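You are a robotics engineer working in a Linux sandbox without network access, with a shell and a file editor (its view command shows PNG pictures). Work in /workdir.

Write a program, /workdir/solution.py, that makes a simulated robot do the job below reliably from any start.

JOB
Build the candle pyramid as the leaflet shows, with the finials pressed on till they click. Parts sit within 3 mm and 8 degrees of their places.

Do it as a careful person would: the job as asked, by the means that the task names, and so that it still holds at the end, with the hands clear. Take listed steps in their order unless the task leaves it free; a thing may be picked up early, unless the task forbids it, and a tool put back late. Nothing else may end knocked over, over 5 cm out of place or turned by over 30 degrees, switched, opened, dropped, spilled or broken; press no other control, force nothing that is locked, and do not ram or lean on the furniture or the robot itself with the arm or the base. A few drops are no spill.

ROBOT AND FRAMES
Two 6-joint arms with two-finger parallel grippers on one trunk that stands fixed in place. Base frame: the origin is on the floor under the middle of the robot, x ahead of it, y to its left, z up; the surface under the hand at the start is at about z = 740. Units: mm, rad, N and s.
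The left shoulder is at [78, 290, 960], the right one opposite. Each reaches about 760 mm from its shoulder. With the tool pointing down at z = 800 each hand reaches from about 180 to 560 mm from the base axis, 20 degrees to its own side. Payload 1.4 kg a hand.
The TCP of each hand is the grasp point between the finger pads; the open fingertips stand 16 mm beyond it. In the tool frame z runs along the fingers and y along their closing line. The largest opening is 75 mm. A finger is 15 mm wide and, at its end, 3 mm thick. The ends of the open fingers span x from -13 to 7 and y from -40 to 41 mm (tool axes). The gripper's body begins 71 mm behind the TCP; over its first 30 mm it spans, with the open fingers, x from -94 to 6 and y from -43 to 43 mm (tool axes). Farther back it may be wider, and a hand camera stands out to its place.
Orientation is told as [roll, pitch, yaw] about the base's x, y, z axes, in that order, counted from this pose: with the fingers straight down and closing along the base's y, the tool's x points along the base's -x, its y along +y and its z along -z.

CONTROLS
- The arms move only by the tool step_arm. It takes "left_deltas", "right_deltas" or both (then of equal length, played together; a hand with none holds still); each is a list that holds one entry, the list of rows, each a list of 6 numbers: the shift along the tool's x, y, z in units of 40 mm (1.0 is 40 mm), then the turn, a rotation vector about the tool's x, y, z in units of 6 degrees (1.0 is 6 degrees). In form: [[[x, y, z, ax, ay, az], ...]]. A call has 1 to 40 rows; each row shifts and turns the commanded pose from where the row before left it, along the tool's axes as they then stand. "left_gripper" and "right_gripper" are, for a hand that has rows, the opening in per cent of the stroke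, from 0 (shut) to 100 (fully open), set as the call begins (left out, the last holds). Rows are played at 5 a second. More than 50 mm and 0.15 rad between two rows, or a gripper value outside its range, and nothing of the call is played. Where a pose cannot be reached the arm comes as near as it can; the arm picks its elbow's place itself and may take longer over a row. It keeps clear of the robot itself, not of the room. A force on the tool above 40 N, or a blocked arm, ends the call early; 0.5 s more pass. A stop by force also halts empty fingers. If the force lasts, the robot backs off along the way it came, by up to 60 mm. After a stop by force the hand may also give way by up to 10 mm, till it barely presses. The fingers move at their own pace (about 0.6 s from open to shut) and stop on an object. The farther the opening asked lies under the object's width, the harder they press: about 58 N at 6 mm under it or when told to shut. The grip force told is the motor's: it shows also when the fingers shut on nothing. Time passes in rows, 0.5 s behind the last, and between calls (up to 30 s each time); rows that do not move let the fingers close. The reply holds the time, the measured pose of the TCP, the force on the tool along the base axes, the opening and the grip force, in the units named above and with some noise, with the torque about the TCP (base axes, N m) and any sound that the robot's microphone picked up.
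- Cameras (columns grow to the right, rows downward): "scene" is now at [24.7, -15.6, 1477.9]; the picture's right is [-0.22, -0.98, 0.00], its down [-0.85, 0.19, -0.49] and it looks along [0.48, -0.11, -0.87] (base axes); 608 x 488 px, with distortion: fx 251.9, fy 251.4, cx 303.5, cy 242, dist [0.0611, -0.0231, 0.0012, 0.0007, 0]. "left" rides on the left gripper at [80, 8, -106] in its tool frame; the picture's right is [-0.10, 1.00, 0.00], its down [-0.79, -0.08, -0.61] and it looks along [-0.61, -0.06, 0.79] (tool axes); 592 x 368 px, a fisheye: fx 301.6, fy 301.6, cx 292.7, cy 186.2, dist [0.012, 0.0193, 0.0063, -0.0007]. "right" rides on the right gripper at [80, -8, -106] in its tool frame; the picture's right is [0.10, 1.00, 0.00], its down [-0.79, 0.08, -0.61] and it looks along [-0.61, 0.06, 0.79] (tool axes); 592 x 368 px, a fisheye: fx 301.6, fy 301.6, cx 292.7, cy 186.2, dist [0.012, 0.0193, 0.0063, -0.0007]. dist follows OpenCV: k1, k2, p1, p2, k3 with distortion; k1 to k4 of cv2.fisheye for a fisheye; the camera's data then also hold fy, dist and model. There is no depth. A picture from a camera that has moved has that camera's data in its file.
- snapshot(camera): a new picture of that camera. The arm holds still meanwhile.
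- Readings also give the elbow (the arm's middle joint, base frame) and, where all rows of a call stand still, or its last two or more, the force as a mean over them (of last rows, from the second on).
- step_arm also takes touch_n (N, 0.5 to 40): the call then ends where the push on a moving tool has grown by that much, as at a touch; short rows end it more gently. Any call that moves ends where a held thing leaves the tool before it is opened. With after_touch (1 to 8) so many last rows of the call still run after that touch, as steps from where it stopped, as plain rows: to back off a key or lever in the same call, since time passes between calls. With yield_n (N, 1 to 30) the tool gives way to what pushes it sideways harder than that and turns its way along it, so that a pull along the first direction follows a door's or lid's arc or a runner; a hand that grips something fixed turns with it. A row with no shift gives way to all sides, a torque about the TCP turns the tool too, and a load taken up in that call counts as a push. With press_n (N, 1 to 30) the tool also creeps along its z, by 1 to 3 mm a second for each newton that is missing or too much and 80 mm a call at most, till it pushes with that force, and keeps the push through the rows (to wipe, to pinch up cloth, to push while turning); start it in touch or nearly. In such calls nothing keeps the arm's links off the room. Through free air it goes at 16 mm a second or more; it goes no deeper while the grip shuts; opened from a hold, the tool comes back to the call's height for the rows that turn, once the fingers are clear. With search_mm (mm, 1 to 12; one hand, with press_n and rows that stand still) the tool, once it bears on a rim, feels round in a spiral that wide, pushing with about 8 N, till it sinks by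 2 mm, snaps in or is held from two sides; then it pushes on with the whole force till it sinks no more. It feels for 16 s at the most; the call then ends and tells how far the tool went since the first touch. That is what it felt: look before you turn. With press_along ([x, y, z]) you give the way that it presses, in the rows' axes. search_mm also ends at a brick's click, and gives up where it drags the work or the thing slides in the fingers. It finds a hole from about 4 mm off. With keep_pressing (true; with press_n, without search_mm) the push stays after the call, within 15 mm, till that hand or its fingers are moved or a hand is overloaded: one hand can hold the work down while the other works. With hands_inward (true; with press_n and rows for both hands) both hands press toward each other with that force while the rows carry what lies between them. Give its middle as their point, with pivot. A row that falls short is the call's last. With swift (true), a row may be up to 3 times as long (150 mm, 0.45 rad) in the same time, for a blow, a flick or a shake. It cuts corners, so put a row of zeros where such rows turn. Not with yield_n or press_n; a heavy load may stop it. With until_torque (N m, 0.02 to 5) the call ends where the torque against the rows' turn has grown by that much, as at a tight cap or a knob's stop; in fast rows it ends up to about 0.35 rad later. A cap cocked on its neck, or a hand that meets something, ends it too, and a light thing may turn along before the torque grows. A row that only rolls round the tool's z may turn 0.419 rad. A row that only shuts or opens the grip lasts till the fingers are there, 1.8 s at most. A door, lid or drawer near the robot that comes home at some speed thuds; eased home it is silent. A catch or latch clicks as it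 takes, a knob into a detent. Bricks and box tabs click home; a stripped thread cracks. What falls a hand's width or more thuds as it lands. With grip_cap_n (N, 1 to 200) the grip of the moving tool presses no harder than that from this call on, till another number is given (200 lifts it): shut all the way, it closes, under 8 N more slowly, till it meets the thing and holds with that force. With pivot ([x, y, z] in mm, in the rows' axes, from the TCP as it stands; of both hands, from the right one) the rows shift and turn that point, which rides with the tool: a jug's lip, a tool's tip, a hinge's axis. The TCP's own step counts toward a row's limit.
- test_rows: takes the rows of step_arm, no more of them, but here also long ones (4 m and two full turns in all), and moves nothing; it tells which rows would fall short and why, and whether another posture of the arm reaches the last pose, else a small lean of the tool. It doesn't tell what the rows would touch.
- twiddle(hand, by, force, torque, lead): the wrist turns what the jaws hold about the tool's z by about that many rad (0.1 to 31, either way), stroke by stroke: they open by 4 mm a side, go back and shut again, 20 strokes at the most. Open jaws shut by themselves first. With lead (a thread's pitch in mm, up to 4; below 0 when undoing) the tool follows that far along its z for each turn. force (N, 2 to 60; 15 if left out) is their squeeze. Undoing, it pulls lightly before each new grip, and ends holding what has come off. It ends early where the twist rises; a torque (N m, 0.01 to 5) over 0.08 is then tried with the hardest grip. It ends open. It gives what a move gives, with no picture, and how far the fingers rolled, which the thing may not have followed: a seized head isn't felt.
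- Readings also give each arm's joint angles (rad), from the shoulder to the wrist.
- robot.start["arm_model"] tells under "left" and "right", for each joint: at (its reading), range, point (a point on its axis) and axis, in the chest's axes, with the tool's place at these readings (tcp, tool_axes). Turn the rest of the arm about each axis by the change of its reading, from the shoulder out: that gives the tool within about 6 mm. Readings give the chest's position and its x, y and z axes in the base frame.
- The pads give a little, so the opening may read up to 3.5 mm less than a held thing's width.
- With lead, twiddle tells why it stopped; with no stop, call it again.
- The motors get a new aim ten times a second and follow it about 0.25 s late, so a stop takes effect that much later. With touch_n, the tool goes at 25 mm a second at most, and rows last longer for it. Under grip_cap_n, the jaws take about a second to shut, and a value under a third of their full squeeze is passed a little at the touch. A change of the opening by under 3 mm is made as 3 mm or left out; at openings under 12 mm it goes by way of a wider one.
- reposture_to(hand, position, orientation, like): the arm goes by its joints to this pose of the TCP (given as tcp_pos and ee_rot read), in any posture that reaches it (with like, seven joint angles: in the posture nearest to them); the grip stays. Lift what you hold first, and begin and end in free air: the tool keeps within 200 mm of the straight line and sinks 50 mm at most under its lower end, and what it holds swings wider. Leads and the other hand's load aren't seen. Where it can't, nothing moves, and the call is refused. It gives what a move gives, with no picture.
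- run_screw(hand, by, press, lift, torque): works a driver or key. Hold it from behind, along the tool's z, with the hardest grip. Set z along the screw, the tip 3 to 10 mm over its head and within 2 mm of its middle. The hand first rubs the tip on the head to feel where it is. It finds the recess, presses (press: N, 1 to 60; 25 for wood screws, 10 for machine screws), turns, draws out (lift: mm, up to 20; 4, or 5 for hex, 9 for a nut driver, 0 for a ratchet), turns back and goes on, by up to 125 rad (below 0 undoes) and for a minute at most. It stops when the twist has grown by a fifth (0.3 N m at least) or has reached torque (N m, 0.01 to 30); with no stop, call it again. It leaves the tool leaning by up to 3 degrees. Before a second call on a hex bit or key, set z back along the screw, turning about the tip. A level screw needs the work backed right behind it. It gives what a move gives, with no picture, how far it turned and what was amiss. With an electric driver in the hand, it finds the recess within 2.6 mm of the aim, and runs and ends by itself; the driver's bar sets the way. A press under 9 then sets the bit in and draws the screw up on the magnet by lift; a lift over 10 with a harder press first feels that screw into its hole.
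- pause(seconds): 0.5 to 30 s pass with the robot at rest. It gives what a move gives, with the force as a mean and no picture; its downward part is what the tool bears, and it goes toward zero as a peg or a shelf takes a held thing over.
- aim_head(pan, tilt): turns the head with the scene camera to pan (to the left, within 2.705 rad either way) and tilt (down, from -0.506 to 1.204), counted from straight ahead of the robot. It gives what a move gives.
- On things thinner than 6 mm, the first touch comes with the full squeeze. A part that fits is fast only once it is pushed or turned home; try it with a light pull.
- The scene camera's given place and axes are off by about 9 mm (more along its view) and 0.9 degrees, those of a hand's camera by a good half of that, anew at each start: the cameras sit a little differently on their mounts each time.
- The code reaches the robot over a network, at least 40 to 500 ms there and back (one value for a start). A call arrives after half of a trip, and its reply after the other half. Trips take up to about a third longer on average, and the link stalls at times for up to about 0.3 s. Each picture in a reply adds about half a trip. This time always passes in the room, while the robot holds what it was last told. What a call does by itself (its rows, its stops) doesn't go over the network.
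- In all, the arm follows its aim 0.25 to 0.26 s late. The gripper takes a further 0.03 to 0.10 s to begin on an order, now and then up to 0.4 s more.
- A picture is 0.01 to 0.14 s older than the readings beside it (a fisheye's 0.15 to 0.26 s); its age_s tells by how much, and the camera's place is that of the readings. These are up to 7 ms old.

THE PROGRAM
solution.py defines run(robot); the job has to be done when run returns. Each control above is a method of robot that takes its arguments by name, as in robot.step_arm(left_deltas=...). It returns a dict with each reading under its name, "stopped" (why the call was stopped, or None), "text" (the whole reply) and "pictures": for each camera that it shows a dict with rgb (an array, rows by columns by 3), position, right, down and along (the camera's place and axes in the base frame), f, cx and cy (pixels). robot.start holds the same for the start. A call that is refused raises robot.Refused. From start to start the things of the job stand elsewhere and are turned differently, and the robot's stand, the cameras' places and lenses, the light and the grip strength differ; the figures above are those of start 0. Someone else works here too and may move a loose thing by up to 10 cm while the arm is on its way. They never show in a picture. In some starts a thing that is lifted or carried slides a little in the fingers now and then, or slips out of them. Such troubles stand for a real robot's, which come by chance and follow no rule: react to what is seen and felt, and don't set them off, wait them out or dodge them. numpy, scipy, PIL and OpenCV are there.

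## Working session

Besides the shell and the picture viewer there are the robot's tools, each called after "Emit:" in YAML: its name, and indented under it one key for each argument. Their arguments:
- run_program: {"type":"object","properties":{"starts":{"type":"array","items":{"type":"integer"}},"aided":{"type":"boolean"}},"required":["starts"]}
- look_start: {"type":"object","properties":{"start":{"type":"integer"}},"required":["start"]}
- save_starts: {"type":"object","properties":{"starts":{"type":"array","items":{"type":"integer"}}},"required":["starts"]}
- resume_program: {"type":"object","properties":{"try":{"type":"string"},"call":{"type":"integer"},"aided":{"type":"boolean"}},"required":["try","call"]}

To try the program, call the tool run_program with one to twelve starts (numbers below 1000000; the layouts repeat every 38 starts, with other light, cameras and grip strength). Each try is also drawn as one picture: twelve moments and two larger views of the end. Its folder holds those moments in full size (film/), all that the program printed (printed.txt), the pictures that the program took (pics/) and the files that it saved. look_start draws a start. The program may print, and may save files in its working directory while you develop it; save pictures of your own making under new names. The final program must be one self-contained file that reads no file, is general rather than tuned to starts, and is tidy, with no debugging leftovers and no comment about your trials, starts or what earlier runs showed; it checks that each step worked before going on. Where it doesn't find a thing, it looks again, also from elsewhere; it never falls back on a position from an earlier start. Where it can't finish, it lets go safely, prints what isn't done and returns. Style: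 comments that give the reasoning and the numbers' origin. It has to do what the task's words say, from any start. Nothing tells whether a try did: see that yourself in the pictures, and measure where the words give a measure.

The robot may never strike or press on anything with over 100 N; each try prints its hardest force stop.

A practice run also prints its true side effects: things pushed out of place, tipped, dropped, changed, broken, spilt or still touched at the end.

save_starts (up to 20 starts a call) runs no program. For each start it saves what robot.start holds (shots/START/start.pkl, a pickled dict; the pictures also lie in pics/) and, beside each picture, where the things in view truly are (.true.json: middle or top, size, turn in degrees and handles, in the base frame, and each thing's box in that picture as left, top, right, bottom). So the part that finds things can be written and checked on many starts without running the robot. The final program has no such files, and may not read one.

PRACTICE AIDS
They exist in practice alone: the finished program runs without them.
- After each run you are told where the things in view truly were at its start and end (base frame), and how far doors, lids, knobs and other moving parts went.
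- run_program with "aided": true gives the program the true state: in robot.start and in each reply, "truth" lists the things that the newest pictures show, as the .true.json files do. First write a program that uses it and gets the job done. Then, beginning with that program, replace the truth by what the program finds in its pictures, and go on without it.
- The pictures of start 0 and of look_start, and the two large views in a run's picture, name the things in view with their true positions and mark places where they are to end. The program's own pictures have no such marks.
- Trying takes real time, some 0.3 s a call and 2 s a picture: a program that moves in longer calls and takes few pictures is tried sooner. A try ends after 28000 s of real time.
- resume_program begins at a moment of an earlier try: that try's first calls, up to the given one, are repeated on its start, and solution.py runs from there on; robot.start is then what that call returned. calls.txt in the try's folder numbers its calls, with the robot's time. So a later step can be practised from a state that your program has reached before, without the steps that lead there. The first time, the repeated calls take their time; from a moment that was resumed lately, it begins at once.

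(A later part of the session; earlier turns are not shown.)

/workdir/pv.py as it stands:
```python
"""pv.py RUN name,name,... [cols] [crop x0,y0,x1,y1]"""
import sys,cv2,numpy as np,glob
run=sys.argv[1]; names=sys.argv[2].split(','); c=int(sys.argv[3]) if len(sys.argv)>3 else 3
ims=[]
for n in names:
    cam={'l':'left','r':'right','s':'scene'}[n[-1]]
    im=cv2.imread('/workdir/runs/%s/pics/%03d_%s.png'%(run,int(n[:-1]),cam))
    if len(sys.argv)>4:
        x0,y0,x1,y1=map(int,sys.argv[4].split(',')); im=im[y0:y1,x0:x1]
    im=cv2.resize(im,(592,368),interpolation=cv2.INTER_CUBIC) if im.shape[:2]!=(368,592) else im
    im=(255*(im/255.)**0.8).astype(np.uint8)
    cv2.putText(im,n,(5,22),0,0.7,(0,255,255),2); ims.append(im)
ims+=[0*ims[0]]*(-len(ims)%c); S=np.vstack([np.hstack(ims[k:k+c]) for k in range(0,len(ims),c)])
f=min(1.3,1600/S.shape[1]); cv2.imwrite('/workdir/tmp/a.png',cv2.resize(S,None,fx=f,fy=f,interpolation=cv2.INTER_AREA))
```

View /workdir/tmp/b.png

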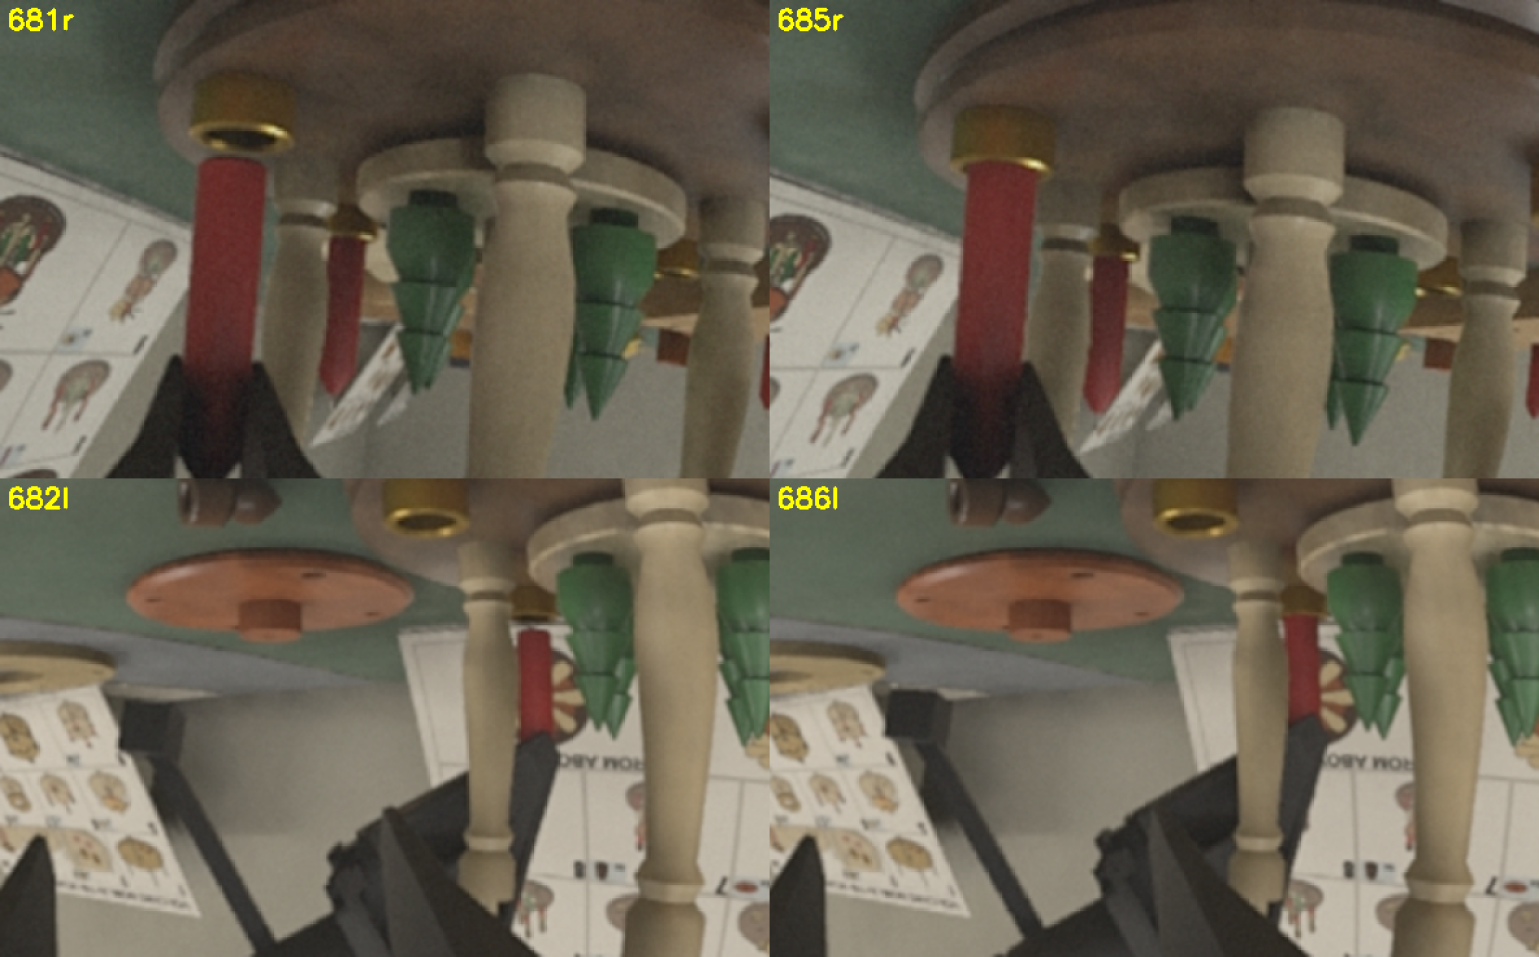

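View /workdir/tmp/a.png

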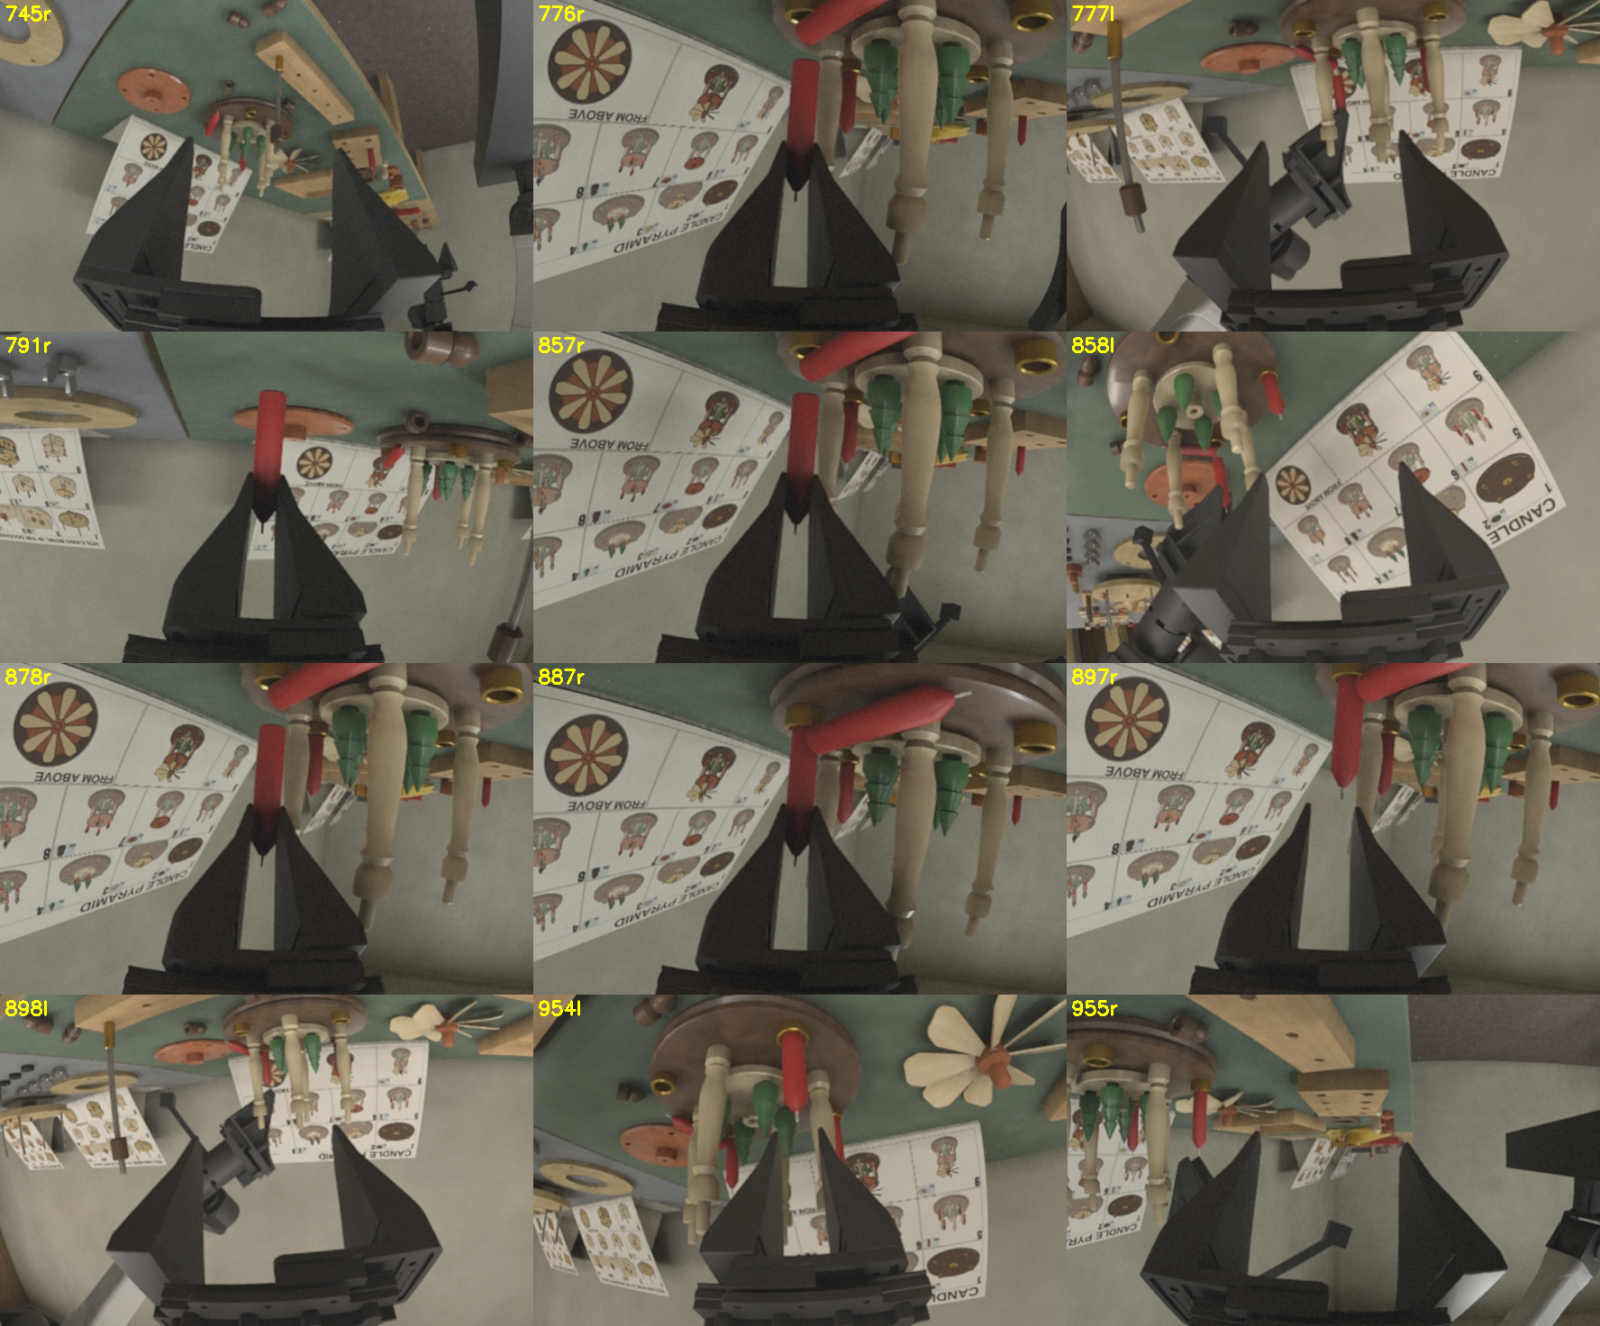

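```bash
cd /workdir && python - <<'E'
import cv2,numpy as np
L=[('745_right',190,90,300,180),('791_right',390,80,530,190),('858_left',60,40,260,200),('954_left',620-592,40,760-592+60,200),('887_right',260,0,560,200),('777_left',200,0,360,120),('711_scene',280,130,360,200),('961_scene',280,130,360,200),('732_right',500,220,592,320)]
ims=[]
for n,x0,y0,x1,y1 in L:
    im=cv2.imread('runs/047_start1011/pics/%s.png'%n)
    if n=='954_left': x0,y0,x1,y1=70,60,270,220
    im=cv2.resize(im[y0:y1,x0:x1],(520,400),interpolation=cv2.INTER_CUBIC); im=(255*(im/255.)**.75).astype(np.uint8); cv2.putText(im,n,(5,22),0,.7,(0,255,255),2); ims.append(im)
cv2.imwrite('tmp/a.png',np.vstack([np.hstack(ims[k:k+3]) for k in (0,3,6)]))
E
awk '$2>1150 && $2<1270' runs/047_start1011/calls.txt | tr '\n' ';'
```

```text
556 1152.1 s step_arm;557 1156.3 s step_arm;558 1158.0 s step_arm;559 1160.5 s step_arm;560 1162.3 s step_arm;561 1164.0 s step_arm;562 1165.8 s step_arm;563 1172.8 s step_arm;564 1174.9 s step_arm;565 1175.0 s snapshot;566 1175.3 s snapshot;567 1177.6 s step_arm;568 1179.2 s step_arm;569 1180.9 s step_arm;570 1182.9 s step_arm;571 1184.6 s step_arm;572 1186.3 s step_arm;573 1187.9 s step_arm;574 1189.6 s step_arm;575 1189.7 s snapshot;576 1190.0 s snapshot;577 1192.2 s step_arm;578 1192.3 s snapshot;579 1192.6 s snapshot;580 1194.7 s step_arm;581 1194.9 s snapshot;582 1195.1 s snapshot;583 1197.5 s step_arm;584 1199.4 s step_arm;585 1199.5 s snapshot;586 1199.8 s snapshot;587 1202.4 s step_arm;588 1205.5 s step_arm;589 1208.5 s step_arm;590 1210.0 s step_arm;591 1211.8 s step_arm;592 1213.7 s step_arm;593 1215.4 s step_arm;594 1217.3 s step_arm;595 1217.5 s snapshot;596 1217.7 s snapshot;597 1225.1 s step_arm;598 1231.6 s step_arm;599 1234.9 s step_arm;600 1235.7 s reposture_to;601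 1241.4 s step_arm;602 1249.2 s step_arm;603 1252.2 s step_arm;604 1252.4 s snapshot;605 1254.5 s step_arm;606 1256.2 s step_arm;607 1258.7 s step_arm;608 1258.8 s snapshot;609 1260.7 s step_arm;610 1262.3 s step_arm;611 1264.0 s step_arm;612 1266.7 s step_arm;613 1266.8 s snapshot;
```

View /workdir/tmp/a.png

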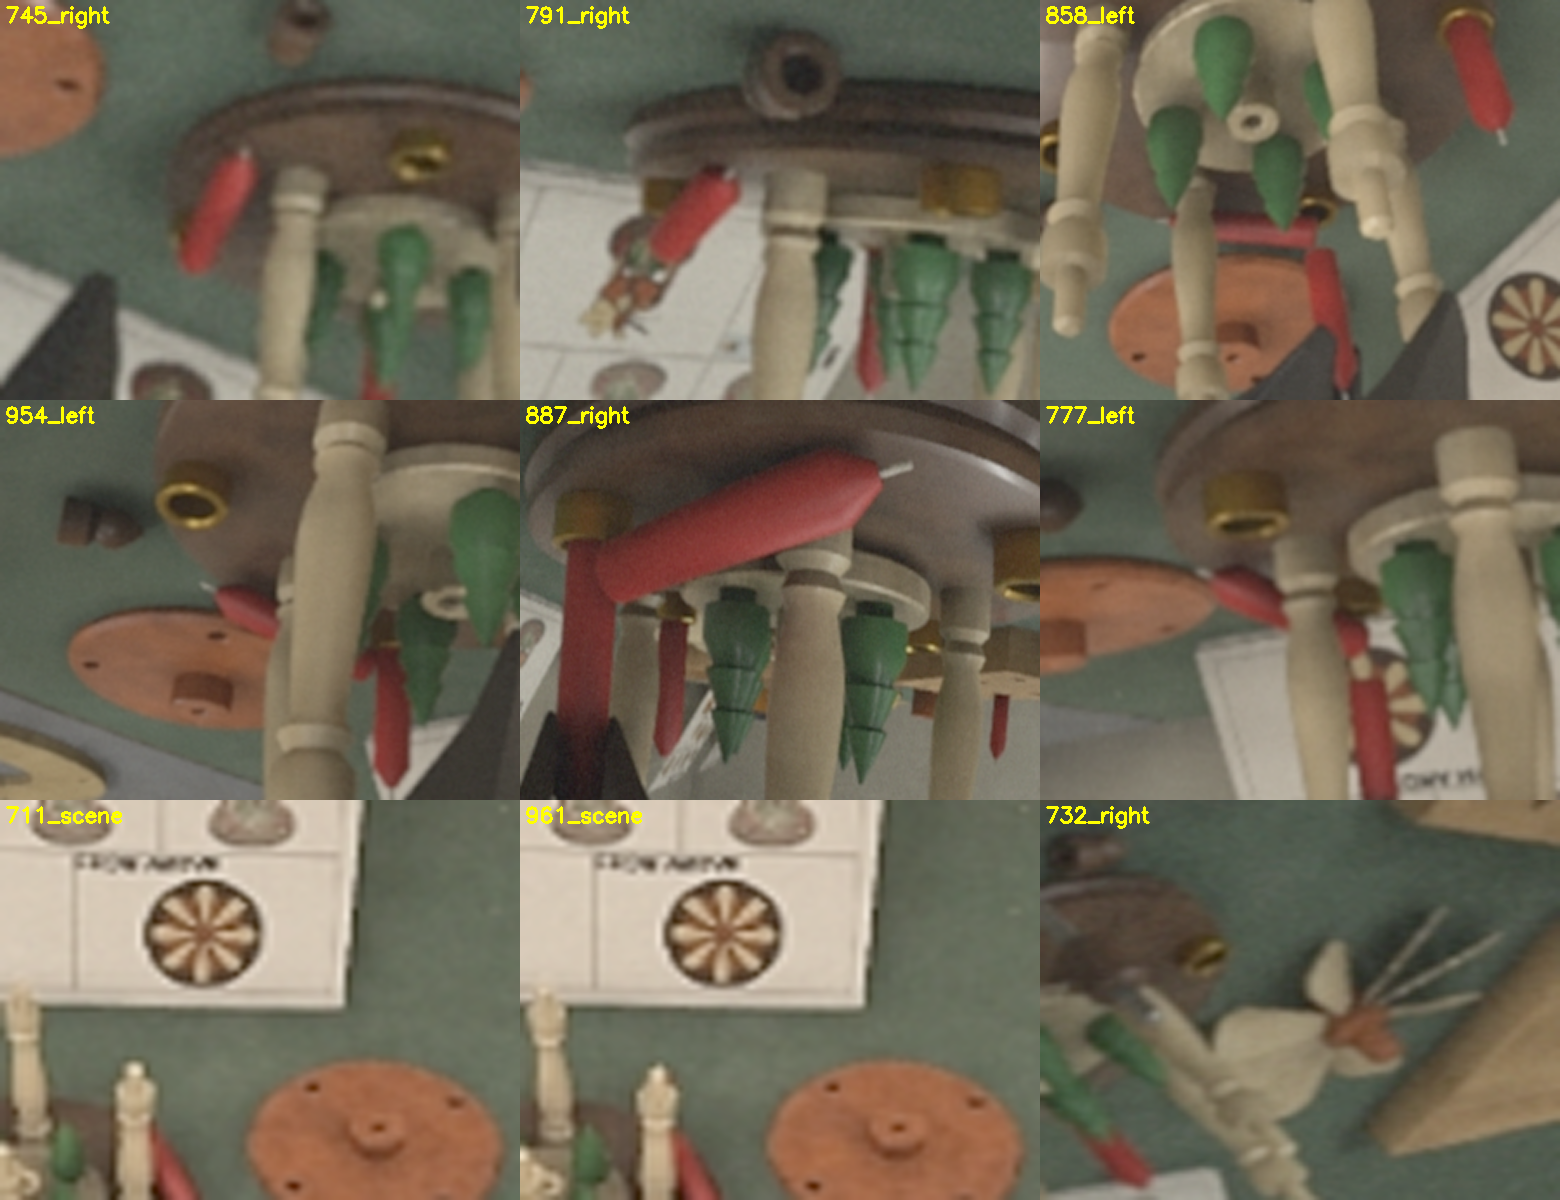

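```bash
cd /workdir && ls runs/047_start999/pics | grep png | sed 's/_\(.\).*/\1/' | sort -n | tr '\n' ' ' | cut -c1-900; echo; tail -60 runs/047_start996/calls.txt | tr '\n' ';'; echo;  ls runs/047_start996/pics | grep png | sed 's/_\(.\).*/\1/' | sort -n | tail -12| tr '\n' ' '
```

```text
000l 000r 000s 008s 011l 013l 016l 018l 021l 024l 026l 029l 032l 037r 039r 042r 044r 047r 049r 052r 055r 058r 060s 065r 069r 076r 084l 087l 098l 102l 105l 113l 120r 124r 128r 142r 143l 150r 151l 153r 154l 160r 161l 170l 177l 185r 189r 193r 205r 206l 214r 215l 220r 221l 226r 227l 229r 230l 238r 239l 241r 242l 247r 248l 254r 258r 265r 276r 277l 282r 283l 287r 288l 291r 292l 296r 297l 305r 308s 310l 312l 314l 316l 318l 320l 322l 324l 327l 330r 332r 334r 336r 338r 340r 345l 349l 356l 368l 369r 376l 377r 379l 380r 384l 385r 391s 393l 395l 397l 399l 401l 403l 405l 407l 409l 412r 415r 417r 419r 422r 424r 426r 428r 430s 432l 434l 436l 438l 440l 442l 444l 446l 448l 451r 453r 456r 458r 460r 462r 464r 466r 468s 471l 473l 475l 477l 479l 481l 483l 485l 487l 490r 492r 494r 497r 499r 501r 503r 506r 508r 

1116 2138.5 s snapshot;1117 2140.7 s step_arm;1118 2142.7 s step_arm;1119 2144.3 s step_arm;1120 2145.9 s step_arm;1121 2147.4 s step_arm;1122 2149.0 s step_arm;1123 2149.1 s snapshot;1124 2149.2 s snapshot;1125 2151.6 s step_arm;1126 2151.7 s snapshot;1127 2151.8 s snapshot;1128 2153.8 s step_arm;1129 2155.3 s step_arm;1130 2157.2 s step_arm;1131 2158.9 s step_arm;1132 2160.5 s step_arm;1133 2162.3 s step_arm;1134 2162.4 s snapshot;1135 2162.5 s snapshot;1136 2164.9 s step_arm;1137 2169.7 s step_arm;1138 2172.9 s step_arm;1139 2173.7 s reposture_to;1140 2180.7 s step_arm;1141 2185.7 s step_arm;1142 2187.3 s step_arm;1143 2190.9 s step_arm;1144 2190.9 s snapshot;1145 2193.3 s step_arm;1146 2194.9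 s step_arm;1147 2197.3 s step_arm;1148 2197.3 s snapshot;1149 2199.0 s step_arm;1150 2200.6 s step_arm;1151 2203.2 s step_arm;1152 2203.2 s snapshot;1153 2207.4 s step_arm;1154 2214.3 s step_arm;1155 2215.7 s step_arm;1156 2217.3 s step_arm;1157 2218.9 s step_arm;1158 2220.5 s step_arm;1159 2222.1 s step_arm;1160 2229.2 s step_arm;1161 2229.2 s snapshot;1162 2229.3 s snapshot;1163 2231.8 s step_arm;1164 2232.9 s step_arm;1165 2233.9 s reposture_to;1166 2234.7 s step_arm;1167 2235.7 s reposture_to;1168 2236.5 s step_arm;1169 2237.6 s reposture_to;1170 2238.3 s step_arm;1171 2239.4 s reposture_to;1172 2240.2 s step_arm;1173 2241.3 s reposture_to;1174 2242.0 s step_arm;1175 2243.2 s step_arm;
1177r 1184l 1185r 1187l 1188r 1195l 1196r 1205r 1209r 1213r 1223r 1224l 
```

View /workdir/runs/047_start996/film.png

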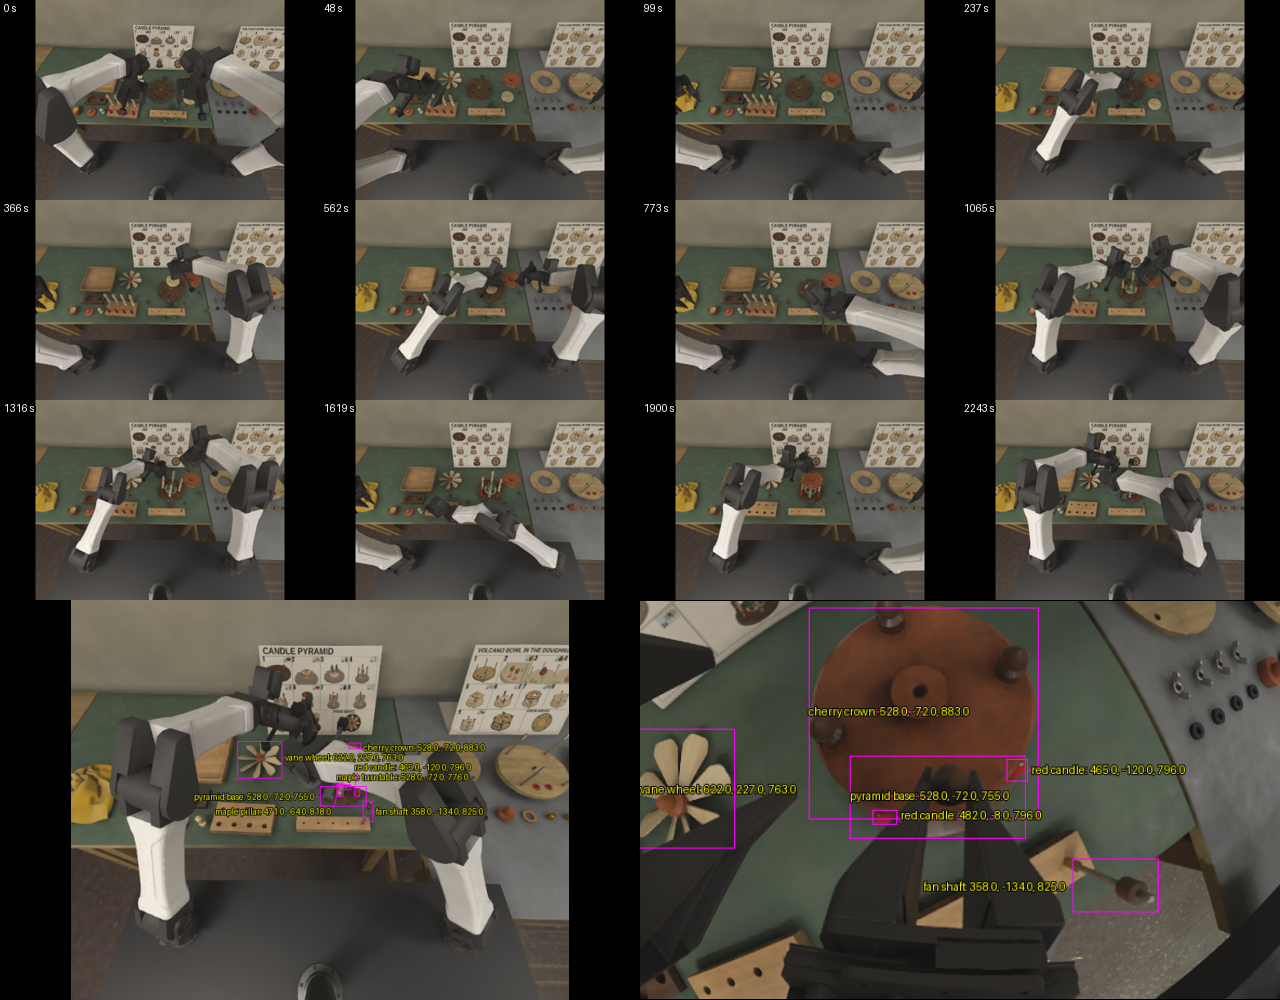

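View /workdir/runs/047_start999/film.png

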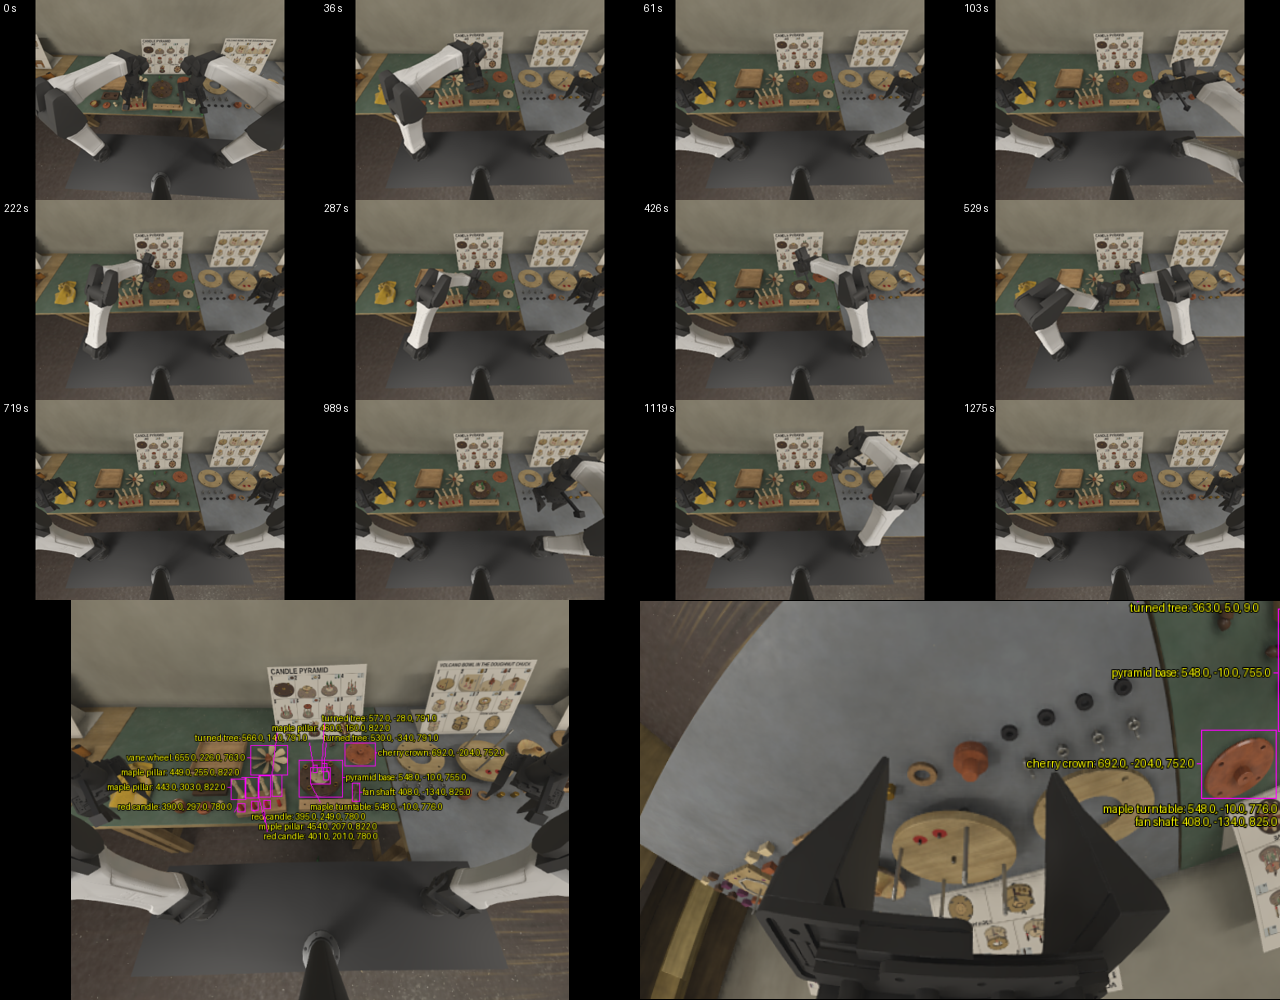

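```bash
cd /workdir && python pv.py 047_start999 060s,143l,161l,170l,177l,206l,305r,308s 2; sed -n '135,165p' runs/047_start999/calls.txt | tr '\n' ';'
```

```text
135 426.1 s step_arm;136 427.2 s reposture_to;137 433.5 s step_arm;138 440.1 s step_arm;139 443.6 s step_arm;140 443.9 s snapshot;141 447.3 s step_arm;142 449.6 s step_arm;143 451.5 s step_arm;144 453.4 s step_arm;145 456.0 s step_arm;146 456.3 s snapshot;147 461.4 s step_arm;148 462.4 s reposture_to;149 468.9 s step_arm;150 475.8 s step_arm;151 477.7 s step_arm;152 481.9 s step_arm;153 482.2 s snapshot;154 485.7 s step_arm;155 487.5 s step_arm;156 490.2 s step_arm;157 490.5 s snapshot;158 492.6 s step_arm;159 494.4 s step_arm;160 497.3 s step_arm;161 497.6 s snapshot;162 501.9 s step_arm;163 503.8 s step_arm;164 505.9 s step_arm;165 507.9 s step_arm;
```

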